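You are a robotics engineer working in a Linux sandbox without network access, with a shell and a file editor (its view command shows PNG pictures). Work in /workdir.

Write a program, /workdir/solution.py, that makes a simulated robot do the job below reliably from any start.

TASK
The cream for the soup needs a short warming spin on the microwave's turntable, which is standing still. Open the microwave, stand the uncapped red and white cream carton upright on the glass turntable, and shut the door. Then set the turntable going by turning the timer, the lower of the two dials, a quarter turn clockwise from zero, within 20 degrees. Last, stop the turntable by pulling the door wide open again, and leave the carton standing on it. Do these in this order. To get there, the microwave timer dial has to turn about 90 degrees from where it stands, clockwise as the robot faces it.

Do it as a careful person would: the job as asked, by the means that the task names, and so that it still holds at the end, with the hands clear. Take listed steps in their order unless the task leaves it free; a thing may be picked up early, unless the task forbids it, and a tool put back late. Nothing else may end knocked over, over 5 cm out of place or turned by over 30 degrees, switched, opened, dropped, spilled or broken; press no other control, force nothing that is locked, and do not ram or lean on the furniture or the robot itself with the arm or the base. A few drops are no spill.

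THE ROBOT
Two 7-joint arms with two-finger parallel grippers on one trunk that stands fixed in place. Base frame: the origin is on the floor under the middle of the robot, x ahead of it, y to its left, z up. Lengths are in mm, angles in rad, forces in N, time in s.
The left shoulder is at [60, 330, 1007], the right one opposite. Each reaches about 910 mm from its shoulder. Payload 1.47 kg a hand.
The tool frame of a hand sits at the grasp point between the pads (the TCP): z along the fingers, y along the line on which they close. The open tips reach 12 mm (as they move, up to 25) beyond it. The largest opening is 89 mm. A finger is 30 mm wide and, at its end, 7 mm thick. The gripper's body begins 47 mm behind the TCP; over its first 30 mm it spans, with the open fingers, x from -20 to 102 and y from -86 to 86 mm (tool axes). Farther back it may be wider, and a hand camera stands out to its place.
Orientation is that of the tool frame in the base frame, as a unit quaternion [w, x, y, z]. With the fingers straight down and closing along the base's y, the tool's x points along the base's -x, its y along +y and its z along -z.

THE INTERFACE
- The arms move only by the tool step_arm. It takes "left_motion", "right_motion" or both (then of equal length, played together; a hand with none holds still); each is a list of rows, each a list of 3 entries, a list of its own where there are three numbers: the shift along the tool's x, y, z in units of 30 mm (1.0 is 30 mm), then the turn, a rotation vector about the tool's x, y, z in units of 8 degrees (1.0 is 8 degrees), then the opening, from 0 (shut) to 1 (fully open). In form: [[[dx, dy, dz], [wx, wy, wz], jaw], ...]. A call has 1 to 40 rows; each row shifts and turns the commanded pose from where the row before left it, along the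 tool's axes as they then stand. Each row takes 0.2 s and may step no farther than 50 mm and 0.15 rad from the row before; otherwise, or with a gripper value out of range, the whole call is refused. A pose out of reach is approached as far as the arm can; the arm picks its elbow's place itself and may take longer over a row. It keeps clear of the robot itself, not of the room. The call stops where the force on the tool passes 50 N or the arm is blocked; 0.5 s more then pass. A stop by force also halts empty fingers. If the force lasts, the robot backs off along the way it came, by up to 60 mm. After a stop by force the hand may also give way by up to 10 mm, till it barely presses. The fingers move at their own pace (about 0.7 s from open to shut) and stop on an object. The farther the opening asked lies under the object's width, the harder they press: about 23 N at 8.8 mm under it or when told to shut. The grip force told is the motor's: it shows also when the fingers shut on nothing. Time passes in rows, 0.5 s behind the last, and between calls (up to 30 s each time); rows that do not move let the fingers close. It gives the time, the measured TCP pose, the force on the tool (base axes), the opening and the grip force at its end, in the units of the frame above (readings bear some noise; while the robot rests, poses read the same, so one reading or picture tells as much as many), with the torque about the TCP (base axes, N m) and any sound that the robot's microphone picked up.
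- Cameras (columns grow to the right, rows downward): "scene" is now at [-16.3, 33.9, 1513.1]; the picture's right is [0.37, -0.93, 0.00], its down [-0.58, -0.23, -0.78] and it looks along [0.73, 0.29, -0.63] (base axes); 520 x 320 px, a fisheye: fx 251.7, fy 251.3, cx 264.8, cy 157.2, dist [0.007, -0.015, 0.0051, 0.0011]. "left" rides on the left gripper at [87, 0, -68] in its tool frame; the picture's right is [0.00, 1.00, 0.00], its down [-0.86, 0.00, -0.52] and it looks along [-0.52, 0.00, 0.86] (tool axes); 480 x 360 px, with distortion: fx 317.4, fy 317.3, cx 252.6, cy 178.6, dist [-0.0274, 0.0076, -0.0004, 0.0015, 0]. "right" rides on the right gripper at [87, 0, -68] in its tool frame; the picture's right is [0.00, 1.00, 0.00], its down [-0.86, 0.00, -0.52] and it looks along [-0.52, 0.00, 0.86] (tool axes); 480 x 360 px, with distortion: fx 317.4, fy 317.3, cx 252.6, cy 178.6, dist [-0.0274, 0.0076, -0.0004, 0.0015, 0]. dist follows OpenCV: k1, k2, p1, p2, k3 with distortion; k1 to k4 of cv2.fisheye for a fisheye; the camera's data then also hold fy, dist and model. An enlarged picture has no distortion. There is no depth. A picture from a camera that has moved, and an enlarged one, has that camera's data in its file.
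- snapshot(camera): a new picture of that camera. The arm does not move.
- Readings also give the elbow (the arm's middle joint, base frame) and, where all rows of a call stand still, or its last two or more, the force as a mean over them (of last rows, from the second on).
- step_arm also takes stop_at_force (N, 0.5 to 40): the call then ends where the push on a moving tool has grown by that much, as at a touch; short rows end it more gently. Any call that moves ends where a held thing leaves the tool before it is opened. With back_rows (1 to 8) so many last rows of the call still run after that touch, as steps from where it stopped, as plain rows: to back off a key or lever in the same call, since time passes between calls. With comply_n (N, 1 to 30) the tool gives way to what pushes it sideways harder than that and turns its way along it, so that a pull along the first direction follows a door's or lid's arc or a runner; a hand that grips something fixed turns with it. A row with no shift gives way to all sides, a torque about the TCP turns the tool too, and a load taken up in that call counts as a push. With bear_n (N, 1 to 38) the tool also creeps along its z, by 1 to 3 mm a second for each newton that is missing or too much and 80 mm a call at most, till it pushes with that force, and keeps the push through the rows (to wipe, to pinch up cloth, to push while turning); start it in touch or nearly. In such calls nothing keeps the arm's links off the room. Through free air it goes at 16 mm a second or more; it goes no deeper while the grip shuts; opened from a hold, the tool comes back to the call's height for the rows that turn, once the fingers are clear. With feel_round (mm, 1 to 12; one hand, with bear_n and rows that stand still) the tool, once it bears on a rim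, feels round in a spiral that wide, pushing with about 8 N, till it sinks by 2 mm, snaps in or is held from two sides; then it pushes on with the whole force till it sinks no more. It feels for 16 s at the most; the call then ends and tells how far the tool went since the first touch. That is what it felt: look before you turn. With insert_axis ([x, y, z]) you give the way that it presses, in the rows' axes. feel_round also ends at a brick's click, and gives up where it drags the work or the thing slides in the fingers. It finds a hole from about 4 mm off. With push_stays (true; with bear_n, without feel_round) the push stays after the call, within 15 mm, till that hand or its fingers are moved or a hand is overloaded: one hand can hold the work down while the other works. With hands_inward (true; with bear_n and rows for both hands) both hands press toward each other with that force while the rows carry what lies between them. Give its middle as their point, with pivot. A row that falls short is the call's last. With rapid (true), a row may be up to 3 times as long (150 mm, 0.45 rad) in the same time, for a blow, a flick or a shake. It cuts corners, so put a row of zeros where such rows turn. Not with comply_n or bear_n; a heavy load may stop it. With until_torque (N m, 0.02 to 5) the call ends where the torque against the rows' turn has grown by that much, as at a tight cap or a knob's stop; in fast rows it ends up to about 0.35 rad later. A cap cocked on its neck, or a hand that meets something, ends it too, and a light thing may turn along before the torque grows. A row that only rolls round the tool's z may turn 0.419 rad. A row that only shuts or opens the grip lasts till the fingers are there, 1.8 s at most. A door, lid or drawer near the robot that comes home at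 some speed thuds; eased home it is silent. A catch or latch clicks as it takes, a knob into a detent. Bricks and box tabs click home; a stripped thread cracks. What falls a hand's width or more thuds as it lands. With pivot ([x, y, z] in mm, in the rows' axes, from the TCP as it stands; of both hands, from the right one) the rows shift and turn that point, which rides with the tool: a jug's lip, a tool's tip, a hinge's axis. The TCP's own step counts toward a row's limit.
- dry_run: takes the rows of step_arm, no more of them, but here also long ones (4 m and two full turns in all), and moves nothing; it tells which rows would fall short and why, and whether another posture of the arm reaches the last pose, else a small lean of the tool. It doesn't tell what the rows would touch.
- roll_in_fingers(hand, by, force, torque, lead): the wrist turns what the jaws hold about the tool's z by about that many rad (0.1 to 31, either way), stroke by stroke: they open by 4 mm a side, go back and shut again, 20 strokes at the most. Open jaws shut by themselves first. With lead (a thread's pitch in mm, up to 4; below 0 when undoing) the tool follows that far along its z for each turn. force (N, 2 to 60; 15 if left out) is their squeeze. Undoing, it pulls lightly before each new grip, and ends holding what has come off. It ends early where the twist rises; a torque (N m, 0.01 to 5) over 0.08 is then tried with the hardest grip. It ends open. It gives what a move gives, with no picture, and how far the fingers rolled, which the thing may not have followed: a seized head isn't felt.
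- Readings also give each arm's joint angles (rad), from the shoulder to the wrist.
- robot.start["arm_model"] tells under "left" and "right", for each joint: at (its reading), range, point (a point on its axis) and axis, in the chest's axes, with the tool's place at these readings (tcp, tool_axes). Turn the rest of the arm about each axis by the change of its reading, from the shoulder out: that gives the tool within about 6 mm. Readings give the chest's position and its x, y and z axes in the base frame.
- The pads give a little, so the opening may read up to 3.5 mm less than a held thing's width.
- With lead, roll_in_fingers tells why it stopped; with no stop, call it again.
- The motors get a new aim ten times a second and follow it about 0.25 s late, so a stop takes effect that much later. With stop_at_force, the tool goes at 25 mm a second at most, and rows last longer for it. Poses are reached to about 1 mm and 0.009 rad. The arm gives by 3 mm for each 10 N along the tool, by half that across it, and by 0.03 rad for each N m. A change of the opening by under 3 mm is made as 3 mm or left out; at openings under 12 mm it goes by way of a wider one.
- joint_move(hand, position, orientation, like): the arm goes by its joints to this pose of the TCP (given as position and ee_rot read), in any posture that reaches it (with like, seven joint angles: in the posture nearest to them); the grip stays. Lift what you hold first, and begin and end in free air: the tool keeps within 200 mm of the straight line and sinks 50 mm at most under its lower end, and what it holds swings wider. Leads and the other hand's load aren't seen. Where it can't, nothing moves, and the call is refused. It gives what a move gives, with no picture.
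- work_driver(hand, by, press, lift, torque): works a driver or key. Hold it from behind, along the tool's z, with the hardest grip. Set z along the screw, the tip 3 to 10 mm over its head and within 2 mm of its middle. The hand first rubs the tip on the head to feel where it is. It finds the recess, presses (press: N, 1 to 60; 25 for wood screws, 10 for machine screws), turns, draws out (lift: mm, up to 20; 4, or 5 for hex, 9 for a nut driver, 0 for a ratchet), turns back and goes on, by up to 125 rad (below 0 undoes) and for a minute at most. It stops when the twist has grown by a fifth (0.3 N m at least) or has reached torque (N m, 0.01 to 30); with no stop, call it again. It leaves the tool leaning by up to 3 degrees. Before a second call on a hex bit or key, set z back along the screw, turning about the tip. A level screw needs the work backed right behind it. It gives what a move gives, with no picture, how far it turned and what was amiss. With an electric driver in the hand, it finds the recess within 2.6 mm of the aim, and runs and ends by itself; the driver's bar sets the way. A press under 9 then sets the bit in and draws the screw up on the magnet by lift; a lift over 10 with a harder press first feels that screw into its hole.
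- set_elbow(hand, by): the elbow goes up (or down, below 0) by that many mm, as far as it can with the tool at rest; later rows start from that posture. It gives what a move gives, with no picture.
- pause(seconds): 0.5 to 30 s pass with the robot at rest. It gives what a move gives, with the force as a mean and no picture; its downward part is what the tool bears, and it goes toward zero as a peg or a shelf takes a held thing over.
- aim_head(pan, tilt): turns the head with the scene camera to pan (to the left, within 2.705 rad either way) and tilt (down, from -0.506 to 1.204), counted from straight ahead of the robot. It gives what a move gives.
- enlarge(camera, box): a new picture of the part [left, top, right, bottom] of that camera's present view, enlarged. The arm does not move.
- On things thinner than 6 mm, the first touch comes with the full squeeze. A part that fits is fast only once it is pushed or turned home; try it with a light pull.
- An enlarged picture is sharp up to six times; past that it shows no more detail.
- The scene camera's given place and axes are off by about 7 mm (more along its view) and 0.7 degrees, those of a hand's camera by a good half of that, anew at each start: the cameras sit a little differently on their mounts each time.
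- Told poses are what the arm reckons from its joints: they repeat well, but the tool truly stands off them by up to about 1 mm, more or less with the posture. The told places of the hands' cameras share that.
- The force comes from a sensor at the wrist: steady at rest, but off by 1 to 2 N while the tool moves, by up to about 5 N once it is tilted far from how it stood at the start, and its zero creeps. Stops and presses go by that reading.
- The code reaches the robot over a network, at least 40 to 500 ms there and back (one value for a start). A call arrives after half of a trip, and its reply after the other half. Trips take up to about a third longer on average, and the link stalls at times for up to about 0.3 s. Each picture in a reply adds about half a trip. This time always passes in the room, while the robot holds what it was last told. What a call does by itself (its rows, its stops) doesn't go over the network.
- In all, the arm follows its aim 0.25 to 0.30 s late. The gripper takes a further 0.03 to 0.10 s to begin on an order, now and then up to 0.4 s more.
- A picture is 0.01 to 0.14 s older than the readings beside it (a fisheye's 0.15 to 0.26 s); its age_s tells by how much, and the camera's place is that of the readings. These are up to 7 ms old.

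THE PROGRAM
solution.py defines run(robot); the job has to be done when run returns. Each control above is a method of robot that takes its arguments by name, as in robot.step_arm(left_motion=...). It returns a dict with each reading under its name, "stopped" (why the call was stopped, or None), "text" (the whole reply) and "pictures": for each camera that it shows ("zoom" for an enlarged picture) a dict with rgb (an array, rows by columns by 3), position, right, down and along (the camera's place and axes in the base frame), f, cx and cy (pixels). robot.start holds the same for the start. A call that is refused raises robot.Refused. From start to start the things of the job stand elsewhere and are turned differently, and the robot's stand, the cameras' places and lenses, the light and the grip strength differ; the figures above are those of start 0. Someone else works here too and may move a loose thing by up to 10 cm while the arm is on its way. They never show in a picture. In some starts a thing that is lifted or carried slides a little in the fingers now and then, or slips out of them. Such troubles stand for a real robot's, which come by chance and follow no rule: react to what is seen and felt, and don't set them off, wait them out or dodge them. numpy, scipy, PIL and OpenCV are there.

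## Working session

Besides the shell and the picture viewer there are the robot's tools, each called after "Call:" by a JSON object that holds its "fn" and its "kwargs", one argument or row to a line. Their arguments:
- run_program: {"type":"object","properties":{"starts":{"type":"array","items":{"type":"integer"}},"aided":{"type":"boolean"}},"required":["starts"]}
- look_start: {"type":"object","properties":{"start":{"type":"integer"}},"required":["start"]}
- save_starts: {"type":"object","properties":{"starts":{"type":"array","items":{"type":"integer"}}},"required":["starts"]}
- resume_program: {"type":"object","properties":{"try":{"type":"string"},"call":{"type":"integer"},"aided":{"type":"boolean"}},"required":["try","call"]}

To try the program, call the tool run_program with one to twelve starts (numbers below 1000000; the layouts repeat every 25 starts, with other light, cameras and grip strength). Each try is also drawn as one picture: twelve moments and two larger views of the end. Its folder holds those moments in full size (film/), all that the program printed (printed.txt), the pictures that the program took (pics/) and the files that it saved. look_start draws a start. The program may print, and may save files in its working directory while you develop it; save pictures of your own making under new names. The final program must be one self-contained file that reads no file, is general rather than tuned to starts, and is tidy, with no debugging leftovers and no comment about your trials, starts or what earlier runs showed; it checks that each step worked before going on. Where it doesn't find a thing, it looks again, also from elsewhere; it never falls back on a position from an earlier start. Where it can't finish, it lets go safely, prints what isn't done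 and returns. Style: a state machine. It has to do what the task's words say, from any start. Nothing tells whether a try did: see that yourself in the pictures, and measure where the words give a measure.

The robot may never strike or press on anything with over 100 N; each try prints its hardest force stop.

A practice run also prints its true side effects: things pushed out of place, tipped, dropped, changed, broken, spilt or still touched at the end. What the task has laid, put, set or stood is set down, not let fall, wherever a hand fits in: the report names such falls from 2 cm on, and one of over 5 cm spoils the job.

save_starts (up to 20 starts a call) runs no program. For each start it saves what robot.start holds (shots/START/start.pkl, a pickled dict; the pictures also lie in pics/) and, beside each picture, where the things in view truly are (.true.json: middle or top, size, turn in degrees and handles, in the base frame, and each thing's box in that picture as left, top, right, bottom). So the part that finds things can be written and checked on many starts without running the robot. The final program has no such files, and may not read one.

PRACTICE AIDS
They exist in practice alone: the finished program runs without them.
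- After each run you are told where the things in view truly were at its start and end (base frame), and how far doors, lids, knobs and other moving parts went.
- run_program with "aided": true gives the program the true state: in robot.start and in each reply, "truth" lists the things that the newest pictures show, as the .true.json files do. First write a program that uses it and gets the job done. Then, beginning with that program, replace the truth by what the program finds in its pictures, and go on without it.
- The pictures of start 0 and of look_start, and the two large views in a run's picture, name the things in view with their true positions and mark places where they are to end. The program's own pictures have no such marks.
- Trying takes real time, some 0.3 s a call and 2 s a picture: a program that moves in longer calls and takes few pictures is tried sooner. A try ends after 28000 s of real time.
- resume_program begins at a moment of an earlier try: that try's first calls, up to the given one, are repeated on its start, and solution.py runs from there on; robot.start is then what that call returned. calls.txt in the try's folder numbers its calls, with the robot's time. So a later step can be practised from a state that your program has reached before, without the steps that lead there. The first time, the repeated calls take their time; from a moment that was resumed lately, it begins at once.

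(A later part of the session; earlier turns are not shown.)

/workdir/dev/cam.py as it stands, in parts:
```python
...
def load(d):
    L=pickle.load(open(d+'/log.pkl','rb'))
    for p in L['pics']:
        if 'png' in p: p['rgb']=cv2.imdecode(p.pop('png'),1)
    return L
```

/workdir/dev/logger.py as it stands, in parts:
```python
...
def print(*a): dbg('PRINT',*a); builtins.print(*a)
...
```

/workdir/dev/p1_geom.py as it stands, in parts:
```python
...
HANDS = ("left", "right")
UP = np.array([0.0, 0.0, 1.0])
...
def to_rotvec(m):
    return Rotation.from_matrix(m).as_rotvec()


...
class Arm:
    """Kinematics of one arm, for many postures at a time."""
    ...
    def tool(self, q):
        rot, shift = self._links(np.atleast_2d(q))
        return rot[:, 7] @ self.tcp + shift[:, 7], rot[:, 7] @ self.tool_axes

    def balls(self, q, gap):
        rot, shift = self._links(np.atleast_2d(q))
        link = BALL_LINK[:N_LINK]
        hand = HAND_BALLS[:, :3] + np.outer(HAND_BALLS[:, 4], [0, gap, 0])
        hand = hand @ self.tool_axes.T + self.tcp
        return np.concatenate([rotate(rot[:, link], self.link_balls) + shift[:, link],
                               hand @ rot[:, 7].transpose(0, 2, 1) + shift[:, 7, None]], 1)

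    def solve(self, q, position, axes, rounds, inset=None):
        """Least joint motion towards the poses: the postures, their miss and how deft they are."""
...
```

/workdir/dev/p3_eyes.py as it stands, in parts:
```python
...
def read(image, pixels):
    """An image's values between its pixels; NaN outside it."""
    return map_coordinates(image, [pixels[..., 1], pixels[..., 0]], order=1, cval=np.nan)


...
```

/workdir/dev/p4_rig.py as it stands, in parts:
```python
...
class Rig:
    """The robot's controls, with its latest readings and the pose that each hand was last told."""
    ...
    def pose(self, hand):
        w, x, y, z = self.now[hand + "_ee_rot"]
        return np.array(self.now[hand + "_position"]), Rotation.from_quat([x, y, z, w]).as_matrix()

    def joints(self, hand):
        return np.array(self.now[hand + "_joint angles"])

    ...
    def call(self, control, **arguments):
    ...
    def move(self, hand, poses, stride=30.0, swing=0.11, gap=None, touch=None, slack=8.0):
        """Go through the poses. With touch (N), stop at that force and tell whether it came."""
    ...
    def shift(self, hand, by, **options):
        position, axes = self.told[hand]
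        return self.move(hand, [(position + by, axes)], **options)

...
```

```bash
cd /workdir && cat runs/011_start0/printed.txt | cut -c1-150 | head -95
```

```text
 0.44 [ 1.03 -0.83 -0.47  1.37 -0.56  2.46 -2.19] [ 0.59 -0.68 -0.48  1.42 -0.4   2.3  -2.51] [ -50. -432. 1264.] 2.3 
 0.02 [ 1.03 -0.83 -0.47  1.37 -0.56  2.46 -2.19] [ 1.01 -0.83 -0.47  1.38 -0.55  2.45 -2.2 ] [ -18. -498. 1240.] 2.1 
---
 0.02 [ 1.03 -0.83 -0.47  1.37 -0.56  2.46 -2.19] [ 1.01 -0.83 -0.47  1.38 -0.55  2.45 -2.2 ] [ -18. -498. 1240.] 0.9 
 0.02 [ 1.03 -0.83 -0.47  1.37 -0.56  2.46 -2.19] [ 1.01 -0.83 -0.47  1.38 -0.55  2.45 -2.2 ] [ -18. -498. 1240.] 0.9 
 0.04 [ 1.11 -0.86 -0.46  1.36 -0.59  2.5  -2.12] [ 1.08 -0.85 -0.46  1.37 -0.58  2.48 -2.15] [  -9. -507. 1236.] 0.9 
 0.03 [ 1.19 -0.89 -0.44  1.35 -0.62  2.53 -2.06] [ 1.16 -0.88 -0.44  1.35 -0.6   2.52 -2.08] [   3. -518. 1231.] 1.0 
 0.03 [ 1.27 -0.91 -0.42  1.33 -0.64  2.57 -1.99] [ 1.24 -0.9  -0.42  1.34 -0.63  2.56 -2.02] [  15. -526. 1226.] 1.2 
 0.04 [ 1.35 -0.93 -0.39  1.32 -0.67  2.61 -1.92] [ 1.31 -0.93 -0.4   1.33 -0.65  2.59 -1.95] [  28. -534. 1222.] 1.0 
 0.04 [ 1.43 -0.96 -0.37  1.31 -0.69  2.66 -1.85] [ 1.39 -0.95 -0.38  1.32 -0.67  2.63 -1.89] [  41. -539. 1218.] 1.0 
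 0.04 [ 1.51 -0.98 -0.34  1.29 -0.71  2.7  -1.78] [ 1.47 -0.97 -0.35  1.3  -0.69  2.68 -1.81] [  56. -544. 1213.] 1.0 
 0.03 [ 1.58 -0.99 -0.31  1.28 -0.72  2.74 -1.71] [ 1.55 -0.99 -0.32  1.28 -0.71  2.72 -1.73] [  72. -548. 1210.] 1.0 
 0.04 [ 1.65 -1.01 -0.28  1.26 -0.73  2.78 -1.63] [ 1.61 -1.   -0.29  1.27 -0.72  2.76 -1.67] [  84. -549. 1207.] 0.9 
 0.04 [ 1.65 -1.01 -0.28  1.26 -0.73  2.78 -1.63] [ 1.61 -1.   -0.29  1.27 -0.72  2.76 -1.67] [  84. -549. 1207.] 0.9 
 0.02 [ 1.58 -0.99 -0.31  1.28 -0.72  2.74 -1.71] [ 1.56 -0.99 -0.32  1.28 -0.71  2.73 -1.73] [  74. -548. 1210.] 1.0 
 0.01 [ 1.51 -0.98 -0.34  1.29 -0.71  2.7  -1.78] [ 1.5  -0.98 -0.34  1.29 -0.7   2.69 -1.79] [  61. -545. 1212.] 0.9 
 0.02 [ 1.43 -0.96 -0.37  1.31 -0.69  2.66 -1.85] [ 1.41 -0.95 -0.37  1.31 -0.68  2.65 -1.87] [  46. -541. 1217.] 1.0 
 0.03 [ 1.35 -0.93 -0.39  1.32 -0.67  2.61 -1.92] [ 1.33 -0.93 -0.4   1.33 -0.66  2.6  -1.94] [  30. -534. 1221.] 1.0 
 0.01 [ 1.27 -0.91 -0.42  1.33 -0.64  2.57 -1.99] [ 1.26 -0.91 -0.42  1.34 -0.64  2.57 -2.  ] [  19. -528. 1225.] 0.9 
 0.01 [ 1.19 -0.89 -0.44  1.35 -0.62  2.53 -2.06] [ 1.18 -0.88 -0.44  1.35 -0.61  2.53 -2.07] [   6. -520. 1230.] 1.1 
 0.01 [ 1.11 -0.86 -0.46  1.36 -0.59  2.5  -2.12] [ 1.1  -0.85 -0.46  1.36 -0.58  2.49 -2.13] [  -6. -510. 1235.] 1.0 
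 0.00 [ 1.03 -0.83 -0.47  1.37 -0.56  2.46 -2.19] [ 1.03 -0.83 -0.47  1.37 -0.56  2.46 -2.19] [ -15. -501. 1239.] 0.9 
 0.01 [ 0.95 -0.8  -0.48  1.38 -0.53  2.43 -2.25] [ 0.95 -0.81 -0.48  1.38 -0.53  2.43 -2.25] [ -24. -490. 1244.] 1.0 
 0.01 [ 0.86 -0.77 -0.49  1.39 -0.5   2.39 -2.32] [ 0.85 -0.77 -0.49  1.39 -0.49  2.39 -2.32] [ -34. -475. 1250.] 1.1 
 0.01 [ 0.77 -0.74 -0.49  1.4  -0.47  2.36 -2.38] [ 0.78 -0.75 -0.49  1.4  -0.47  2.37 -2.37] [ -40. -464. 1253.] 0.9 
 0.01 [ 0.68 -0.71 -0.48  1.41 -0.43  2.33 -2.44] [ 0.69 -0.72 -0.48  1.41 -0.44  2.34 -2.43] [ -46. -450. 1258.] 1.0 
 0.02 [ 0.59 -0.68 -0.48  1.41 -0.4   2.31 -2.5 ] [ 0.61 -0.69 -0.48  1.42 -0.41  2.31 -2.49] [ -50. -436. 1262.] 1.0 
 0.02 [ 0.5  -0.66 -0.46  1.42 -0.37  2.29 -2.56] [ 0.52 -0.67 -0.47  1.42 -0.37  2.29 -2.54] [ -53. -422. 1267.] 1.0 
 0.03 [ 0.41 -0.63 -0.45  1.43 -0.34  2.26 -2.62] [ 0.43 -0.64 -0.45  1.43 -0.34  2.27 -2.6 ] [ -55. -409. 1270.] 1.0 
 0.03 [ 0.32 -0.61 -0.43  1.43 -0.3   2.25 -2.67] [ 0.35 -0.62 -0.43  1.43 -0.31  2.25 -2.65] [ -55. -395. 1274.] 1.0 
 0.03 [ 0.32 -0.61 -0.43  1.43 -0.3   2.25 -2.67] [ 0.35 -0.62 -0.43  1.43 -0.31  2.25 -2.65] [ -55. -395. 1274.] 0.9 
 0.02 [ 0.41 -0.63 -0.45  1.43 -0.34  2.26 -2.62] [ 0.43 -0.64 -0.45  1.43 -0.34  2.27 -2.6 ] [ -55. -407. 1271.] 1.0 
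 0.01 [ 0.5  -0.66 -0.46  1.42 -0.37  2.29 -2.56] [ 0.51 -0.66 -0.47  1.42 -0.37  2.29 -2.55] [ -53. -420. 1267.] 1.0 
 0.02 [ 0.59 -0.68 -0.48  1.41 -0.4   2.31 -2.5 ] [ 0.58 -0.68 -0.47  1.42 -0.39  2.3  -2.51] [ -51. -431. 1264.] 0.9 
 0.00 [ 0.68 -0.71 -0.48  1.41 -0.43  2.33 -2.44] [ 0.68 -0.72 -0.48  1.41 -0.43  2.33 -2.44] [ -46. -448. 1259.] 1.1 
 0.01 [ 0.77 -0.74 -0.49  1.4  -0.47  2.36 -2.38] [ 0.76 -0.74 -0.49  1.4  -0.46  2.36 -2.39] [ -41. -461. 1254.] 1.0 
 0.03 [ 0.86 -0.77 -0.49  1.39 -0.5   2.39 -2.32] [ 0.83 -0.76 -0.48  1.4  -0.49  2.38 -2.34] [ -36. -472. 1251.] 1.0 
 0.02 [ 0.95 -0.8  -0.48  1.38 -0.53  2.43 -2.25] [ 0.92 -0.8  -0.48  1.38 -0.52  2.42 -2.27] [ -27. -486. 1245.] 0.9 
 0.02 [ 1.03 -0.83 -0.47  1.37 -0.56  2.46 -2.19] [ 1.01 -0.83 -0.47  1.37 -0.55  2.45 -2.2 ] [ -18. -498. 1240.] 1.0 
---
 0.00 [ 0.67 -0.87 -0.45  1.66 -0.93  1.84 -1.98] [ 0.67 -0.87 -0.45  1.66 -0.93  1.84 -1.98] [ -77. -468. 1232.] 1.6 
 0.00 [ 0.67 -0.87 -0.45  1.66 -0.93  1.84 -1.98] [ 0.67 -0.87 -0.45  1.66 -0.93  1.84 -1.98] [ -78. -468. 1232.] 0.9 
 0.02 [ 0.75 -0.9  -0.45  1.65 -0.98  1.89 -1.95] [ 0.73 -0.9  -0.45  1.66 -0.97  1.88 -1.96] [ -73. -480. 1227.] 0.9 
 0.05 [ 0.83 -0.93 -0.44  1.65 -1.04  1.95 -1.92] [ 0.78 -0.91 -0.44  1.65 -1.01  1.92 -1.94] [ -68. -489. 1224.] 1.0 
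 0.06 [ 0.91 -0.96 -0.43  1.64 -1.09  2.01 -1.89] [ 0.85 -0.94 -0.43  1.64 -1.05  1.96 -1.91] [ -61. -500. 1219.] 0.9 
 0.06 [ 0.99 -0.98 -0.41  1.63 -1.15  2.07 -1.87] [ 0.93 -0.96 -0.42  1.64 -1.11  2.02 -1.89] [ -51. -513. 1214.] 1.0 
 0.07 [ 1.07 -1.01 -0.39  1.63 -1.2   2.13 -1.84] [ 1.   -0.99 -0.41  1.63 -1.16  2.07 -1.86] [ -41. -525. 1208.] 1.0 
 0.03 [ 1.14 -1.03 -0.37  1.62 -1.26  2.19 -1.82] [ 1.11 -1.02 -0.38  1.62 -1.24  2.16 -1.83] [ -23. -540. 1201.] 1.0 
 0.09 [ 1.22 -1.06 -0.35  1.61 -1.32  2.25 -1.8 ] [ 1.13 -1.03 -0.38  1.62 -1.25  2.18 -1.83] [ -19. -543. 1199.] 0.9 
 0.10 [ 1.3  -1.08 -0.33  1.61 -1.37  2.32 -1.79] [ 1.2  -1.05 -0.36  1.62 -1.3   2.24 -1.81] [  -7. -551. 1195.] 0.9 
 0.10 [ 1.3  -1.08 -0.33  1.61 -1.37  2.32 -1.79] [ 1.2  -1.05 -0.36  1.62 -1.3   2.24 -1.81] [  -7. -551. 1195.] 1.0 
 0.06 [ 1.22 -1.06 -0.35  1.61 -1.32  2.25 -1.8 ] [ 1.16 -1.04 -0.37  1.62 -1.27  2.2  -1.82] [ -14. -546. 1198.] 0.9 
 0.02 [ 1.14 -1.03 -0.37  1.62 -1.26  2.19 -1.82] [ 1.12 -1.03 -0.38  1.62 -1.25  2.17 -1.83] [ -20. -542. 1200.] 0.9 
 0.01 [ 1.07 -1.01 -0.39  1.63 -1.2   2.13 -1.84] [ 1.06 -1.   -0.4   1.63 -1.2   2.12 -1.84] [ -31. -533. 1205.] 1.0 
 0.02 [ 0.99 -0.98 -0.41  1.63 -1.15  2.07 -1.87] [ 1.   -0.99 -0.41  1.63 -1.16  2.08 -1.86] [ -39. -525. 1208.] 0.9 
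 0.05 [ 0.91 -0.96 -0.43  1.64 -1.09  2.01 -1.89] [ 0.86 -0.94 -0.43  1.64 -1.06  1.97 -1.91] [ -59. -502. 1219.] 1.1 
 0.03 [ 0.83 -0.93 -0.44  1.65 -1.04  1.95 -1.92] [ 0.8  -0.92 -0.44  1.65 -1.02  1.93 -1.93] [ -65. -492. 1223.] 0.9 
 0.02 [ 0.75 -0.9  -0.45  1.65 -0.98  1.89 -1.95] [ 0.77 -0.91 -0.45  1.65 -1.    1.91 -1.94] [ -69. -486. 1225.] 0.9 
 0.00 [ 0.67 -0.87 -0.45  1.66 -0.93  1.84 -1.98] [ 0.67 -0.87 -0.45  1.66 -0.93  1.84 -1.98] [ -77. -469. 1232.] 1.1 
 0.03 [ 0.59 -0.84 -0.45  1.67 -0.87  1.79 -2.01] [ 0.56 -0.83 -0.45  1.67 -0.86  1.77 -2.03] [ -85. -448. 1239.] 1.0 
 0.03 [ 0.5  -0.81 -0.45  1.67 -0.82  1.74 -2.05] [ 0.48 -0.81 -0.44  1.68 -0.8   1.73 -2.06] [ -88. -432. 1244.] 1.0 
 0.03 [ 0.42 -0.79 -0.44  1.68 -0.76  1.7  -2.08] [ 0.39 -0.78 -0.43  1.68 -0.75  1.68 -2.1 ] [ -91. -416. 1249.] 1.1 
 0.00 [ 0.33 -0.76 -0.42  1.69 -0.71  1.66 -2.12] [ 0.34 -0.76 -0.42  1.69 -0.71  1.66 -2.12] [ -91. -406. 1252.] 1.0 
 0.00 [ 0.25 -0.74 -0.41  1.7  -0.65  1.62 -2.16] [ 0.25 -0.74 -0.41  1.7  -0.66  1.62 -2.16] [ -91. -390. 1256.] 0.9 
 0.00 [ 0.16 -0.71 -0.39  1.7  -0.6   1.58 -2.2 ] [ 0.16 -0.72 -0.39  1.7  -0.6   1.58 -2.2 ] [ -90. -375. 1260.] 1.0 
 0.01 [ 0.07 -0.69 -0.36  1.71 -0.54  1.55 -2.24] [ 0.08 -0.69 -0.36  1.71 -0.55  1.55 -2.24] [ -88. -360. 1264.] 1.0 
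 0.00 [-0.02 -0.67 -0.33  1.71 -0.49  1.52 -2.28] [-0.02 -0.67 -0.33  1.71 -0.49  1.52 -2.28] [ -84. -344. 1267.] 1.0 
 0.00 [-0.02 -0.67 -0.33  1.71 -0.49  1.52 -2.28] [-0.02 -0.67 -0.33  1.71 -0.49  1.52 -2.28] [ -84. -345. 1267.] 0.9 
 0.01 [ 0.07 -0.69 -0.36  1.71 -0.54  1.55 -2.24] [ 0.07 -0.69 -0.36  1.71 -0.54  1.55 -2.24] [ -88. -358. 1264.] 1.0 
 0.02 [ 0.16 -0.71 -0.39  1.7  -0.6   1.58 -2.2 ] [ 0.14 -0.71 -0.38  1.71 -0.59  1.58 -2.21] [ -90. -372. 1261.] 1.0 
 0.02 [ 0.25 -0.74 -0.41  1.7  -0.65  1.62 -2.16] [ 0.23 -0.73 -0.4   1.7  -0.64  1.61 -2.17] [ -91. -386. 1257.] 1.0 
 0.02 [ 0.33 -0.76 -0.42  1.69 -0.71  1.66 -2.12] [ 0.32 -0.76 -0.42  1.69 -0.7   1.65 -2.13] [ -92. -403. 1253.] 1.0 
 0.04 [ 0.42 -0.79 -0.44  1.68 -0.76  1.7  -2.08] [ 0.38 -0.78 -0.43  1.69 -0.74  1.68 -2.1 ] [ -91. -414. 1250.] 0.9 
 0.04 [ 0.5  -0.81 -0.45  1.67 -0.82  1.74 -2.05] [ 0.47 -0.81 -0.44  1.68 -0.8   1.72 -2.06] [ -89. -431. 1244.] 1.0 
 0.04 [ 0.59 -0.84 -0.45  1.67 -0.87  1.79 -2.01] [ 0.55 -0.83 -0.45  1.67 -0.85  1.77 -2.03] [ -86. -446. 1239.] 1.1 
 0.01 [ 0.67 -0.87 -0.45  1.66 -0.93  1.84 -1.98] [ 0.66 -0.87 -0.45  1.66 -0.92  1.83 -1.99] [ -79. -466. 1233.] 1.0 
---
 2.19 [ 0.34 -0.94 -0.41  1.97 -1.33  1.23 -1.76] [-1.79 -0.39  0.49  1.29 -2.75 -0.96  0.35] [  99. -267. 1295.] 5.2 
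 2.19 [ 0.34 -0.94 -0.41  1.97 -1.33  1.23 -1.76] [-1.78 -0.39  0.49  1.29 -2.74 -0.96  0.35] [  99. -267. 1295.] 1.0 
 2.25 [ 0.42 -0.97 -0.42  1.97 -1.38  1.29 -1.75] [-1.78 -0.39  0.49  1.29 -2.74 -0.96  0.35] [  99. -267. 1295.] 0.9 
 2.32 [ 0.5  -1.   -0.42  1.96 -1.44  1.36 -1.74] [-1.78 -0.39  0.49  1.29 -2.74 -0.96  0.35] [  99. -267. 1295.] 0.9 
 2.39 [ 0.58 -1.03 -0.42  1.96 -1.49  1.43 -1.73] [-1.78 -0.39  0.49  1.29 -2.74 -0.96  0.35] [  99. -267. 1295.] 0.9 
 2.46 [ 0.66 -1.06 -0.41  1.96 -1.54  1.5  -1.73] [-1.78 -0.39  0.49  1.29 -2.74 -0.96  0.35] [  99. -267. 1295.] 0.8 
 2.57 [ 0.73 -1.09 -0.41  1.96 -1.59  1.56 -1.73] [-1.83 -0.4   0.5   1.3  -2.7  -0.97  0.32] [ 103. -266. 1295.] 1.0 
 2.59 [ 0.81 -1.11 -0.4   1.96 -1.64  1.63 -1.73] [-1.77 -0.39  0.49  1.29 -2.77 -0.96  0.36] [  97. -268. 1296.] 0.9 
 2.66 [ 0.89 -1.14 -0.39  1.96 -1.7   1.7  -1.74] [-1.77 -0.39  0.49  1.29 -2.77 -0.96  0.36] [  97. -268. 1296.] 0.9 
 2.73 [ 0.96 -1.17 -0.37  1.97 -1.75  1.77 -1.75] [-1.77 -0.39  0.49  1.29 -2.77 -0.96  0.36] [  97. -268. 1296.] 0.9 
 2.73 [ 0.96 -1.17 -0.37  1.97 -1.75  1.77 -1.75] [-1.77 -0.39  0.49  1.29 -2.77 -0.96  0.36] [  97. -268. 1296.] 0.9 
 2.66 [ 0.89 -1.14 -0.39  1.96 -1.7   1.7  -1.74] [-1.77 -0.39  0.49  1.29 -2.77 -0.96  0.36] [  97. -268. 1296.] 0.9 
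 2.59 [ 0.81 -1.11 -0.4   1.96 -1.64  1.63 -1.73] [-1.77 -0.39  0.49  1.29 -2.77 -0.96  0.36] [  97. -268. 1296.] 0.9 
 2.54 [ 0.73 -1.09 -0.41  1.96 -1.59  1.56 -1.73] [-1.81 -0.4   0.5   1.3  -2.72 -0.96  0.33] [ 101. -267. 1295.] 0.9 
 2.47 [ 0.66 -1.06 -0.41  1.96 -1.54  1.5  -1.73] [-1.81 -0.4   0.5   1.3  -2.72 -0.96  0.33] [ 101. -267. 1295.] 0.9 
 2.39 [ 0.58 -1.03 -0.42  1.96 -1.49  1.43 -1.73] [-1.81 -0.4   0.5   1.3  -2.72 -0.96  0.33] [ 101. -267. 1295.] 0.9 
 2.33 [ 0.5  -1.   -0.42  1.96 -1.44  1.36 -1.74] [-1.81 -0.4   0.5   1.3  -2.72 -0.96  0.33] [ 101. -267. 1295.] 0.9 
 2.27 [ 0.42 -0.97 -0.42  1.97 -1.38  1.29 -1.75] [-1.85 -0.41  0.51  1.3  -2.69 -0.97  0.31] [ 105. -266. 1294.] 0.9 
```

```bash
cd /workdir && cat > dev/jm3.py <<'E'
import pickle,glob,numpy as np,sys
exec(open('/workdir/dev/p1_geom.py').read())
np.set_printoptions(precision=2,suppress=True,linewidth=220)
rows=[]
for f in sorted(glob.glob('runs/00[789]_*/log.pkl')+glob.glob('runs/0[1-9]*/log.pkl')):
    L=pickle.load(open(f,'rb'))
    prev=L['start']; arms={h:Arm(prev,h) for h in HANDS}
    for c,kw,r in L['log']:
        if c.startswith('joint_move'):
            h=kw['hand']; q0=np.array(prev[h+'_joint angles']); q1=np.array(r[h+'_joint angles']); lk=np.array(kw['like']); a=arms[h]
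            B=a.balls(np.array([lk,q1]),89)*[1,-1 if h=='left' else 1,1]
            rows.append(dict(f=f,h=h,q0=q0,lk=lk,q1=q1,e=9 if 'REF' in c else np.abs(q1-lk).max(),B=B,el=np.array(r[h+'_elbow']),P=np.array(kw['position'])))
        if 'left_position' in r: prev=r
pickle.dump(rows,open('dev/jm.pkl','wb'))
print(len(rows))
for r in sorted(rows,key=lambda r:r['B'][0,:,0].min())[:45]:
    print('%.2f'%r['e'],r['h'][0],r['lk'],'minx like %.0f got %.0f'%tuple(r['B'][:,:,0].min(1)),'elbow',r['el'].round(),r['P'].round())
print()
for r in rows:
  if r['e']>.25 and r['B'][0,:,0].min()>-100 and np.abs(r['lk'][0]-1.03)>.001: print('%.2f'%r['e'],r['h'][0],r['lk'],r['q1'],'minx like %.0f got %.0f'%tuple(r['B'][:,:,0].min(1)),'elbow',r['el'].round(),r['P'].round())
E
python3 dev/jm3.py
```

```text
1042
0.20 r [-0.38 -1.4  -1.08  2.12 -1.53  0.03 -0.99] minx like -291 got -282 elbow [-207. -251. 1113.] [-121. -791. 1355.]
0.03 r [-0.37 -1.27 -1.39  2.46 -2.56 -0.34 -1.29] minx like -260 got -260 elbow [-216. -276. 1105.] [ 125. -718. 1101.]
0.03 r [-0.22 -0.96 -1.57  2.24 -2.09 -0.21 -1.16] minx like -252 got -252 elbow [-184. -331. 1178.] [  50. -847. 1071.]
0.81 r [-0.42 -1.76 -0.49  2.77  2.14  0.07  0.49] minx like -239 got -114 elbow [ -51.  -69. 1096.] [ 159. -581. 1299.]
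0.73 r [-0.09 -1.59 -0.99  2.54  2.21 -0.08  0.24] minx like -239 got -210 elbow [-168. -240. 1176.] [ 202. -718. 1165.]
0.02 r [-0.28 -1.05 -1.47  2.49 -1.94 -0.26 -1.24] minx like -238 got -237 elbow [-194. -312. 1160.] [ 145. -769. 1087.]
0.03 r [-0.05 -1.55 -1.64  2.5  -2.27 -0.34 -0.31] minx like -237 got -238 elbow [-235. -368. 1014.] [ 202. -709. 1098.]
9.00 r [-0.17 -1.41 -0.31  2.39  1.03  2.15 -2.44] minx like -234 got -161 elbow [-126. -232. 1218.] [  64. -188. 1272.]
0.52 r [-0.03 -1.47 -0.39  2.58 -0.62  1.31 -2.09] minx like -231 got -213 elbow [-176. -201. 1134.] [ 237. -537. 1149.]
0.28 r [-0.02 -1.16 -1.16  2.19 -2.06  0.36 -1.51] minx like -226 got -209 elbow [-164. -351. 1202.] [ 122. -879. 1219.]
0.46 r [ 0.06 -1.42 -0.61  2.31 -1.3   1.04 -1.44] minx like -224 got -215 elbow [-179. -264. 1172.] [ 170. -729. 1282.]
0.03 r [-0.39 -0.97 -1.05  2.27 -1.46  0.18 -1.6 ] minx like -219 got -217 elbow [-165. -286. 1197.] [  66. -843. 1240.]
0.30 r [-0.23 -1.02 -0.79  2.44  1.34  0.91  0.34] minx like -208 got -165 elbow [-115. -268. 1240.] [ 306. -607. 1308.]
0.08 r [ 0.52 -1.65 -0.39  2.8  -1.05  1.62 -2.14] minx like -197 got -207 elbow [-198. -475. 1042.] [ 275. -501. 1066.]
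0.04 r [ 0.1  -0.93 -1.29  2.02 -1.7   0.46 -1.42] minx like -196 got -192 elbow [-153. -398. 1203.] [ 112. -941. 1178.]
1.87 r [-0.04 -1.08 -0.5   2.22 -1.85  1.05 -1.41] minx like -194 got 55 elbow [ 118. -209. 1273.] [ 171. -748. 1397.]
0.02 r [ 0.4  -1.47 -0.88  2.46 -1.55  1.61 -1.52] minx like -193 got -195 elbow [-191. -475. 1074.] [ 216. -743. 1049.]
0.08 r [ 0.57 -1.66 -0.38  2.8  -1.07  1.67 -2.1 ] minx like -190 got -201 elbow [-191. -487. 1038.] [ 275. -500. 1065.]
0.52 r [ 0.01 -1.1  -0.26  2.22  1.01  0.74 -0.75] minx like -185 got -171 elbow [-135. -233. 1210.] [ 336. -372. 1460.]
2.04 r [ 0.12 -1.09 -0.56  1.92 -1.56  1.14 -1.4 ] minx like -184 got 10 elbow [  74. -315. 1304.] [ 120. -788. 1427.]
0.01 r [ 0.2  -1.12 -0.09  2.47  0.32  1.3  -0.79] minx like -179 got -179 elbow [-175. -384. 1181.] [ 306. -235. 1169.]
0.02 r [-0.64 -1.18  0.01  2.59  1.97  0.14 -0.  ] minx like -179 got -179 elbow [-140. -179. 1168.] [ 304. -554. 1325.]
0.01 r [ 0.62 -1.54 -0.36  2.79 -1.08  1.7  -1.88] minx like -179 got -180 elbow [-168. -513. 1064.] [ 282. -493. 1060.]
0.01 r [ 0.62 -1.54 -0.36  2.79 -1.08  1.7  -1.88] minx like -179 got -180 elbow [-168. -513. 1064.] [ 282. -493. 1060.]
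0.03 r [-0.7  -1.27  0.1   2.78  2.27 -0.36  0.45] minx like -178 got -180 elbow [-140. -156. 1143.] [ 215. -591. 1162.]
0.52 r [-0.14 -0.94 -0.51  2.17 -1.99  0.93 -1.64] minx like -178 got -132 elbow [ -81. -244. 1254.] [ 183. -758. 1426.]
0.00 r [-0.5  -0.88 -0.63  2.05 -0.98  0.63 -1.95] minx like -177 got -177 elbow [-131. -263. 1226.] [  78. -797. 1371.]
0.02 r [-0.57 -1.08 -0.08  2.39  1.67  0.63 -0.45] minx like -177 got -179 elbow [-143. -211. 1190.] [ 343. -464. 1434.]
2.12 r [-0.03 -0.99 -0.39  2.1  -1.65  1.2  -1.34] minx like -174 got 60 elbow [ 150. -233. 1274.] [ 177. -725. 1418.]
0.01 r [ 0.73 -1.79 -0.2   2.82 -1.07  1.56 -1.66] minx like -170 got -171 elbow [-156. -535.  992.] [ 291. -446. 1132.]
0.42 r [ 0.16 -0.89 -1.01  1.94 -1.75  0.72 -1.47] minx like -170 got -118 elbow [ -64. -349. 1277.] [ 170. -907. 1307.]
0.01 r [ 0.24 -0.87  1.01  2.76 -0.97  1.13  2.08] minx like -164 got -166 elbow [-152. -335. 1216.] [ 339. -159. 1069.]
0.03 r [ 0.72 -1.62 -0.37  2.78 -1.12  1.8  -1.9 ] minx like -163 got -169 elbow [-156. -531. 1045.] [ 279. -495. 1062.]
0.05 r [-1.75 -0.23 -0.55  2.49  0.7   2.2  -2.54] minx like -162 got -163 elbow [  34. -301. 1302.] [  96. -517. 1069.]
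0.04 r [-1.36 -0.19 -0.85  2.41  0.66  2.2  -2.53] minx like -161 got -161 elbow [  14. -316. 1301.] [  95. -523. 1069.]
0.01 r [-0.13 -0.81 -0.63  2.16  0.99  1.52 -0.32] minx like -159 got -160 elbow [-126. -335. 1239.] [ 338. -430. 1320.]
0.04 r [-0.72 -0.98 -0.26  2.46  2.31 -0.59  0.28] minx like -159 got -164 elbow [-117. -204. 1211.] [ 111. -677. 1164.]
0.01 r [ 0.74 -1.51 -0.28  2.39 -0.76  1.46 -1.58] minx like -158 got -160 elbow [-146. -533. 1077.] [ 301. -426. 1231.]
0.05 r [-0.56 -0.95 -0.1   2.66  1.46  1.76 -2.45] minx like -156 got -161 elbow [-126. -232. 1218.] [ 334. -232. 1237.]
0.05 r [ 0.74 -1.51 -0.38  2.77 -1.12  1.8  -1.75] minx like -155 got -163 elbow [-150. -528. 1079.] [ 286. -492. 1060.]
0.30 r [ 0.49 -1.19 -1.05  1.93 -1.42  1.06 -1.25] minx like -154 got -159 elbow [-131. -442. 1206.] [ 248. -885. 1181.]
2.08 r [ 0.38 -1.06 -0.27  2.02  1.05  0.82 -0.81] minx like -154 got -3 elbow [ 165. -523. 1208.] [ 294. -284. 1537.]
0.07 r [ 0.78 -1.66 -0.38  2.8  -1.15  1.85 -1.88] minx like -152 got -165 elbow [-151. -538. 1034.] [ 279. -496. 1057.]
0.00 r [-0.65 -1.03  0.11  2.86  2.53 -0.47  0.52] minx like -152 got -152 elbow [-116. -190. 1202.] [ 225. -566. 1011.]
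1.21 r [ 0.82 -1.72 -0.21  2.73 -1.26  1.56 -1.8 ] minx like -152 got -234 elbow [-209. -222. 1077.] [ 306. -468. 1189.]

0.28 l [-0.25  1.61  1.97  1.1  -0.45  1.85 -1.3 ] [-0.31  1.42  1.69  1.12 -0.18  1.78 -1.45] minx like 60 got 60 elbow [ 351.  369. 1058.] [ 476.  -20. 1060.]
0.25 l [ 1.27 -1.58 -0.97  2.3  -0.41  1.61 -0.99] [ 1.1  -1.32 -1.    2.31 -0.23  1.52 -1.22] minx like -39 got -48 elbow [ -26.  597. 1107.] [ 345.  323. 1070.]
0.42 l [ 1.47 -0.96 -0.92  1.18 -0.55  2.26 -1.87] [ 1.16 -0.55 -1.27  1.23 -0.14  2.1  -2.28] minx like -20 got -27 elbow [  50.  478. 1265.] [ 379.  526. 1242.]
0.39 l [ 1.13 -1.19 -0.7   1.78 -0.5   2.1  -1.61] [ 0.74 -0.89 -0.77  1.82 -0.27  1.94 -1.97] minx like -45 got -71 elbow [ -67.  495. 1220.] [ 304.  480. 1181.]
0.36 l [ 1.12 -1.21 -0.69  1.8  -0.51  2.09 -1.58] [ 0.76 -0.93 -0.76  1.83 -0.3   1.94 -1.92] minx like -46 got -74 elbow [ -69.  503. 1212.] [ 302.  483. 1180.]
0.42 l [ 1.23 -1.6  -0.92  2.22 -0.46  1.74 -0.97] [ 0.92 -1.18 -0.99  2.25 -0.17  1.59 -1.35] minx like -42 got -68 elbow [ -63.  564. 1145.] [ 338.  373. 1076.]
0.42 l [ 1.23 -1.6  -0.92  2.22 -0.46  1.74 -0.97] [ 0.92 -1.18 -0.99  2.25 -0.17  1.58 -1.35] minx like -42 got -69 elbow [ -63.  564. 1144.] [ 338.  373. 1076.]
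0.42 l [ 1.23 -1.6  -0.92  2.22 -0.46  1.74 -0.97] [ 0.92 -1.18 -0.99  2.25 -0.17  1.58 -1.35] minx like -42 got -69 elbow [ -63.  564. 1144.] [ 338.  373. 1076.]
0.42 l [ 1.23 -1.6  -0.92  2.22 -0.46  1.74 -0.97] [ 0.92 -1.18 -0.99  2.25 -0.17  1.58 -1.35] minx like -42 got -69 elbow [ -63.  564. 1144.] [ 338.  373. 1076.]
0.42 l [ 1.23 -1.6  -0.92  2.22 -0.46  1.74 -0.97] [ 0.92 -1.18 -0.99  2.25 -0.17  1.58 -1.35] minx like -42 got -69 elbow [ -63.  564. 1144.] [ 338.  373. 1076.]
0.33 l [ 1.23 -1.56 -0.97  2.2  -0.43  1.74 -1.07] [ 1.01 -1.23 -1.03  2.22 -0.21  1.62 -1.36] minx like -41 got -51 elbow [ -43.  580. 1132.] [ 343.  373. 1068.]
0.33 l [ 1.23 -1.56 -0.97  2.2  -0.43  1.74 -1.07] [ 1.01 -1.23 -1.03  2.22 -0.21  1.62 -1.36] minx like -41 got -51 elbow [ -44.  580. 1131.] [ 343.  373. 1068.]
0.33 l [ 1.23 -1.56 -0.97  2.2  -0.43  1.74 -1.07] [ 1.01 -1.23 -1.03  2.22 -0.21  1.62 -1.36] minx like -41 got -51 elbow [ -44.  580. 1131.] [ 343.  373. 1068.]
0.33 l [ 1.23 -1.56 -0.97  2.2  -0.43  1.74 -1.07] [ 1.01 -1.23 -1.03  2.22 -0.21  1.62 -1.36] minx like -41 got -51 elbow [ -44.  580. 1131.] [ 343.  373. 1068.]
0.33 l [ 1.23 -1.56 -0.97  2.2  -0.43  1.74 -1.07] [ 1.01 -1.23 -1.03  2.22 -0.21  1.62 -1.36] minx like -41 got -51 elbow [ -44.  580. 1131.] [ 343.  373. 1068.]
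0.33 l [ 1.23 -1.56 -0.97  2.2  -0.43  1.74 -1.07] [ 1.01 -1.23 -1.03  2.22 -0.21  1.62 -1.36] minx like -41 got -51 elbow [ -44.  580. 1131.] [ 343.  373. 1068.]
0.56 r [ 1.39 -0.15 -1.43  2.59  0.74  2.45 -2.36] [ 0.83 -0.03 -0.87  2.58  0.72  2.53 -2.48] minx like -14 got 4 elbow [ 106. -339. 1301.] [ 150. -202. 1108.]
0.47 r [ 0.44 -0.77 -0.45  1.72 -1.1   1.93 -2.05] [ 0.91 -0.94 -0.45  1.7  -1.4   2.28 -1.94] minx like -87 got -62 elbow [ -49. -509. 1218.] [ 240. -651. 1316.]
9.00 l [ 0.77  0.33  0.61  1.37 -1.73  1.66 -1.88] [ 0.96 -0.24  0.03  1.36 -1.16  2.08 -2.04] minx like 10 got -13 elbow [  48.  345. 1304.] [ 476. -128. 1309.]
0.25 l [ 1.07 -1.18 -0.69  1.88 -0.48  2.   -1.56] [ 0.82 -1.   -0.72  1.9  -0.33  1.89 -1.78] minx like -48 got -75 elbow [ -67.  518. 1199.] [ 313.  456. 1174.]
0.27 l [ 1.21 -1.29 -0.77  2.13 -0.46  1.68 -1.25] [ 0.94 -1.06 -0.77  2.16 -0.24  1.56 -1.51] minx like -41 got -58 elbow [ -49.  543. 1184.] [ 361.  356. 1131.]
0.39 l [ 1.1  -1.2  -0.66  1.87 -0.45  2.07 -1.58] [ 0.71 -0.93 -0.69  1.9  -0.25  1.93 -1.92] minx like -46 got -83 elbow [ -78.  492. 1215.] [ 294.  451. 1177.]
```

```bash
cd /workdir && cat > dev/e6.py <<'E'

REST = np.array([1.03, -0.83, -0.47, 1.37, -0.56, 2.46, -2.19])
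def null(arm,q):
    e=1e-4; P,R=arm.tool(q); Q=q+e*np.eye(7); P2,R2=arm.tool(Q)
    J=np.c_[(P2-P)/300,[to_rotvec(r@R[0].T) for r in R2]].T/e
    return np.linalg.svd(J)[2][-1]
def run(robot):
    rig=Rig(robot); h='right'; arm=rig.arms[h]
    np.set_printoptions(precision=2,suppress=True,linewidth=200)
    def nudge(like,tag='  jm'):
        p,a=rig.pose(h); x,y,z,w=Rotation.from_matrix(a).as_quat().tolist(); t=rig.now['clock']
        try: r=rig.call('joint_move',hand=h,position=p.tolist(),orientation=[w,x,y,z],like=like.tolist()); s=r['stopped']
        except Trouble as e: s=str(e)
        rig.told[h]=rig.pose(h)
        print(tag,'%.2f'%np.abs(rig.joints(h)-like).max(),like,rig.joints(h),np.array(rig.now[h+'_elbow']).round(),'%.1f'%(rig.now['clock']-t),s or '')
    def glide(goal):
        q=rig.joints(h); Q=np.linspace(q,goal,int(np.abs(goal-q).sum()/0.15)+2)[1:]; P,R=arm.tool(Q); t=rig.now['clock']
        for p,r in zip(P,R): q=arm.solve(q[None],p[None],r[None],3)[0][0]
        s=''
        try: rig.move(h,list(zip(P,R)),stride=48,swing=0.145)
        except Trouble as e: s=str(e)
        print('glide','off goal %.2f off model %.2f'%(np.abs(rig.joints(h)-goal).max(),np.abs(rig.joints(h)-q).max()),goal,rig.joints(h),np.array(rig.now[h+'_elbow']).round(),'%.1f'%(rig.now['clock']-t),s)
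    def elbow(by):
        t=rig.now['clock']; r=rig.call('set_elbow',hand=h,by=by); print('  elbow',by,rig.joints(h),np.array(rig.now[h+'_elbow']).round(),'%.1f'%(rig.now['clock']-t),r['stopped'] or '')
    rig.shift(h,80*UP); glide(REST); nudge(REST)
    for g in ([0.44,-0.77,-0.45,1.72,-1.1,1.93,-2.05],[0.34,-0.94,-0.41,1.97,-1.33,1.23,-1.76],[0.38,-1.06,-0.27,2.02,1.05,0.82,-0.81],[0.84,-1.21,0.06,1.71,-0.82,1.66,-1.41]):
        g=np.array(g); glide(g); elbow(-20); elbow(20); elbow(20); elbow(-20); nudge(g); nudge(g)
        if np.abs(rig.joints(h)-g).max()>1: nudge(g)
        p,a=arm.tool(REST); x,y,z,w=Rotation.from_matrix(a[0]).as_quat().tolist()
        rig.call('joint_move',hand=h,position=p[0].tolist(),orientation=[w,x,y,z],like=REST.tolist()); rig.told[h]=rig.pose(h); nudge(REST,'rest')
E
cat dev/p1_geom.py dev/p4_rig.py dev/e6.py > solution.py
```

```text
(no output)
```

Call:
{"fn": "run_program", "kwargs": {
  "starts": [0],
  "aided": true
}}

```text
start 0: the program ran to its end; ended at 71 s after 40 calls; force stops 0; side effects: none; picture: runs/012_start0/film.png
truly, at the start (base frame, mm): microwave door middle [666.0, 86.0, 1051.0], turned to 0.0 degrees (shut 0.0, open 100.0); light cream carton middle [534.0, 443.0, 976.0], turned -101.0 degrees; microwave plate top [831.0, 78.0, 962.0], turned -90.0 degrees; microwave timer dial middle [638.0, -143.0, 1007.0], turned to 0.0 degrees (shut 0.0, open 300.0)
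truly, at the end (base frame, mm): microwave door middle [666.0, 86.0, 1051.0], turned to 0.0 degrees (shut 0.0, open 100.0); light cream carton middle [534.0, 443.0, 976.0], turned -101.0 degrees; microwave plate top [831.0, 78.0, 962.0], turned -90.0 degrees; microwave timer dial middle [638.0, -143.0, 1007.0], turned to 0.0 degrees (shut 0.0, open 300.0)
truly, parts that move: microwave door turns from 0 (shut) to 100 (open) degrees: 0 at the start, 0 to 0 on the way, 0 at the end; microwave timer dial turns from 0 (shut) to 300 (open) degrees: 0 at the start, 0 to 0 on the way, 0 at the end
7 off model 0.01 [ 0.34 -0.94 -0.41  1.97 -1.33  1.23 -1.76] [ 0.71 -1.07 -0.41  1.96 -1.57  1.54 -1.73] [-104. -499. 1189.] 5.9 
  elbow -20 [ 0.89 -1.15 -0.38  1.97 -1.7   1.7  -1.74] [ -79. -535. 1172.] 1.1 
  elbow 20 [ 0.73 -1.08 -0.41  1.96 -1.58  1.56 -1.73] [-102. -502. 1187.] 1.1 
  elbow 20 [ 0.56 -1.02 -0.41  1.96 -1.47  1.41 -1.74] [-119. -466. 1202.] 1.2 
  elbow -20 [ 0.72 -1.08 -0.41  1.96 -1.58  1.55 -1.73] [-103. -501. 1188.] 1.1 
  jm 0.04 [ 0.34 -0.94 -0.41  1.97 -1.33  1.23 -1.76] [ 0.3  -0.93 -0.41  1.97 -1.3   1.2  -1.77] [-130. -410. 1222.] 1.5 
  jm 0.04 [ 0.34 -0.94 -0.41  1.97 -1.33  1.23 -1.76] [ 0.3  -0.93 -0.41  1.97 -1.3   1.2  -1.77] [-130. -411. 1221.] 0.9 
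rest 0.02 [ 1.03 -0.83 -0.47  1.37 -0.56  2.46 -2.19] [ 1.01 -0.83 -0.47  1.38 -0.55  2.45 -2.2 ] [ -17. -500. 1239.] 0.9 
glide off goal 0.24 off model 0.02 [ 0.38 -1.06 -0.27  2.02  1.05  0.82 -0.81] [ 0.61 -1.13 -0.28  2.05  0.81  0.65 -0.68] [-131. -480. 1179.] 10.0 
  elbow -20 [ 0.82 -1.19 -0.29  2.08  0.49  0.54 -0.47] [-101. -526. 1163.] 1.2 
  elbow 20 [ 0.62 -1.13 -0.28  2.05  0.78  0.64 -0.67] [-129. -484. 1178.] 1.3 
  elbow 20 [ 0.38 -1.06 -0.27  2.02  1.06  0.82 -0.81] [-150. -427. 1194.] 1.1 
  elbow -20 [ 0.61 -1.13 -0.28  2.05  0.8   0.65 -0.68] [-131. -481. 1179.] 1.2 
  jm 0.01 [ 0.38 -1.06 -0.27  2.02  1.05  0.82 -0.81] [ 0.39 -1.06 -0.27  2.02  1.04  0.81 -0.81] [-149. -430. 1194.] 1.2 
  jm 0.01 [ 0.38 -1.06 -0.27  2.02  1.05  0.82 -0.81] [ 0.39 -1.06 -0.27  2.02  1.04  0.81 -0.81] [-149. -431. 1194.] 1.0 
rest 0.01 [ 1.03 -0.83 -0.47  1.37 -0.56  2.46 -2.19] [ 1.02 -0.83 -0.47  1.37 -0.55  2.46 -2.2 ] [ -16. -499. 1240.] 0.9 
glide off goal 0.10 off model 0.01 [ 0.84 -1.21  0.06  1.71 -0.82  1.66 -1.41] [ 0.74 -1.21  0.03  1.72 -0.74  1.6  -1.46] [-130. -502. 1159.] 5.1 
  elbow -20 [ 0.74 -1.22  0.03  1.72 -0.74  1.6  -1.46] [-130. -502. 1158.] 1.0 
  elbow 20 [ 1.25 -1.15  0.2   1.67 -1.13  1.96 -1.24] [ -27. -561. 1173.] 1.4 
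  elbow 20 [ 1.55 -1.08  0.3   1.65 -1.35  2.2  -1.17] [  39. -564. 1189.] 1.2 
  elbow -20 [ 1.27 -1.15  0.21  1.67 -1.14  1.97 -1.24] [ -24. -562. 1174.] 1.2 
  jm 0.03 [ 0.84 -1.21  0.06  1.71 -0.82  1.66 -1.41] [ 0.81 -1.21  0.05  1.71 -0.8   1.65 -1.43] [-118. -514. 1159.] 1.4 
  jm 0.03 [ 0.84 -1.21  0.06  1.71 -0.82  1.66 -1.41] [ 0.81 -1.21  0.05  1.71 -0.8   1.64 -1.43] [-118. -515. 1159.] 0.9 
rest 0.01 [ 1.03 -0.83 -0.47  1.37 -0.56  2.46 -2.19] [ 1.02 -0.83 -0.47  1.37 -0.56  2.45 -2.2 ] [ -17. -499. 1240.] 0.8
```

```bash
cd /workdir && cat runs/012_start0/printed.txt | cut -c1-190 | head -95
```

```text
glide off goal 0.28 off model 0.01 [ 1.03 -0.83 -0.47  1.37 -0.56  2.46 -2.19] [ 0.75 -0.73 -0.49  1.4  -0.46  2.36 -2.4 ] [ -41. -458. 1256.] 3.7 
  jm 0.02 [ 1.03 -0.83 -0.47  1.37 -0.56  2.46 -2.19] [ 1.01 -0.82 -0.47  1.38 -0.55  2.45 -2.21] [ -18. -497. 1241.] 1.2 
glide off goal 0.28 off model 0.00 [ 0.44 -0.77 -0.45  1.72 -1.1   1.93 -2.05] [ 0.72 -0.87 -0.46  1.7  -1.27  2.13 -1.98] [ -70. -475. 1232.] 3.7 
  elbow -20 [ 0.96 -0.96 -0.44  1.69 -1.43  2.31 -1.94] [ -44. -517. 1214.] 1.1 
  elbow 20 [ 0.73 -0.87 -0.47  1.7  -1.28  2.14 -1.98] [ -68. -478. 1231.] 1.2 
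  elbow 20 [ 0.5  -0.79 -0.46  1.72 -1.13  1.97 -2.04] [ -83. -433. 1247.] 1.3 
  elbow -20 [ 0.73 -0.87 -0.47  1.7  -1.27  2.13 -1.98] [ -69. -477. 1231.] 1.2 
  jm 0.04 [ 0.44 -0.77 -0.45  1.72 -1.1   1.93 -2.05] [ 0.4  -0.76 -0.45  1.72 -1.07  1.9  -2.07] [ -85. -415. 1253.] 1.2 
  jm 0.04 [ 0.44 -0.77 -0.45  1.72 -1.1   1.93 -2.05] [ 0.4  -0.76 -0.45  1.72 -1.08  1.9  -2.07] [ -85. -416. 1252.] 0.9 
rest 0.02 [ 1.03 -0.83 -0.47  1.37 -0.56  2.46 -2.19] [ 1.01 -0.82 -0.47  1.37 -0.55  2.45 -2.2 ] [ -17. -498. 1240.] 0.9 
glide off goal 0.37 off model 0.01 [ 0.34 -0.94 -0.41  1.97 -1.33  1.23 -1.76] [ 0.71 -1.07 -0.41  1.96 -1.57  1.54 -1.73] [-104. -499. 1189.] 5.9 
  elbow -20 [ 0.89 -1.15 -0.38  1.97 -1.7   1.7  -1.74] [ -79. -535. 1172.] 1.1 
  elbow 20 [ 0.73 -1.08 -0.41  1.96 -1.58  1.56 -1.73] [-102. -502. 1187.] 1.1 
  elbow 20 [ 0.56 -1.02 -0.41  1.96 -1.47  1.41 -1.74] [-119. -466. 1202.] 1.2 
  elbow -20 [ 0.72 -1.08 -0.41  1.96 -1.58  1.55 -1.73] [-103. -501. 1188.] 1.1 
  jm 0.04 [ 0.34 -0.94 -0.41  1.97 -1.33  1.23 -1.76] [ 0.3  -0.93 -0.41  1.97 -1.3   1.2  -1.77] [-130. -410. 1222.] 1.5 
  jm 0.04 [ 0.34 -0.94 -0.41  1.97 -1.33  1.23 -1.76] [ 0.3  -0.93 -0.41  1.97 -1.3   1.2  -1.77] [-130. -411. 1221.] 0.9 
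rest 0.02 [ 1.03 -0.83 -0.47  1.37 -0.56  2.46 -2.19] [ 1.01 -0.83 -0.47  1.38 -0.55  2.45 -2.2 ] [ -17. -500. 1239.] 0.9 
glide off goal 0.24 off model 0.02 [ 0.38 -1.06 -0.27  2.02  1.05  0.82 -0.81] [ 0.61 -1.13 -0.28  2.05  0.81  0.65 -0.68] [-131. -480. 1179.] 10.0 
  elbow -20 [ 0.82 -1.19 -0.29  2.08  0.49  0.54 -0.47] [-101. -526. 1163.] 1.2 
  elbow 20 [ 0.62 -1.13 -0.28  2.05  0.78  0.64 -0.67] [-129. -484. 1178.] 1.3 
  elbow 20 [ 0.38 -1.06 -0.27  2.02  1.06  0.82 -0.81] [-150. -427. 1194.] 1.1 
  elbow -20 [ 0.61 -1.13 -0.28  2.05  0.8   0.65 -0.68] [-131. -481. 1179.] 1.2 
  jm 0.01 [ 0.38 -1.06 -0.27  2.02  1.05  0.82 -0.81] [ 0.39 -1.06 -0.27  2.02  1.04  0.81 -0.81] [-149. -430. 1194.] 1.2 
  jm 0.01 [ 0.38 -1.06 -0.27  2.02  1.05  0.82 -0.81] [ 0.39 -1.06 -0.27  2.02  1.04  0.81 -0.81] [-149. -431. 1194.] 1.0 
rest 0.01 [ 1.03 -0.83 -0.47  1.37 -0.56  2.46 -2.19] [ 1.02 -0.83 -0.47  1.37 -0.55  2.46 -2.2 ] [ -16. -499. 1240.] 0.9 
glide off goal 0.10 off model 0.01 [ 0.84 -1.21  0.06  1.71 -0.82  1.66 -1.41] [ 0.74 -1.21  0.03  1.72 -0.74  1.6  -1.46] [-130. -502. 1159.] 5.1 
  elbow -20 [ 0.74 -1.22  0.03  1.72 -0.74  1.6  -1.46] [-130. -502. 1158.] 1.0 
  elbow 20 [ 1.25 -1.15  0.2   1.67 -1.13  1.96 -1.24] [ -27. -561. 1173.] 1.4 
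  elbow 20 [ 1.55 -1.08  0.3   1.65 -1.35  2.2  -1.17] [  39. -564. 1189.] 1.2 
  elbow -20 [ 1.27 -1.15  0.21  1.67 -1.14  1.97 -1.24] [ -24. -562. 1174.] 1.2 
  jm 0.03 [ 0.84 -1.21  0.06  1.71 -0.82  1.66 -1.41] [ 0.81 -1.21  0.05  1.71 -0.8   1.65 -1.43] [-118. -514. 1159.] 1.4 
  jm 0.03 [ 0.84 -1.21  0.06  1.71 -0.82  1.66 -1.41] [ 0.81 -1.21  0.05  1.71 -0.8   1.64 -1.43] [-118. -515. 1159.] 0.9 
rest 0.01 [ 1.03 -0.83 -0.47  1.37 -0.56  2.46 -2.19] [ 1.02 -0.83 -0.47  1.37 -0.56  2.45 -2.2 ] [ -17. -499. 1240.] 0.8 
```

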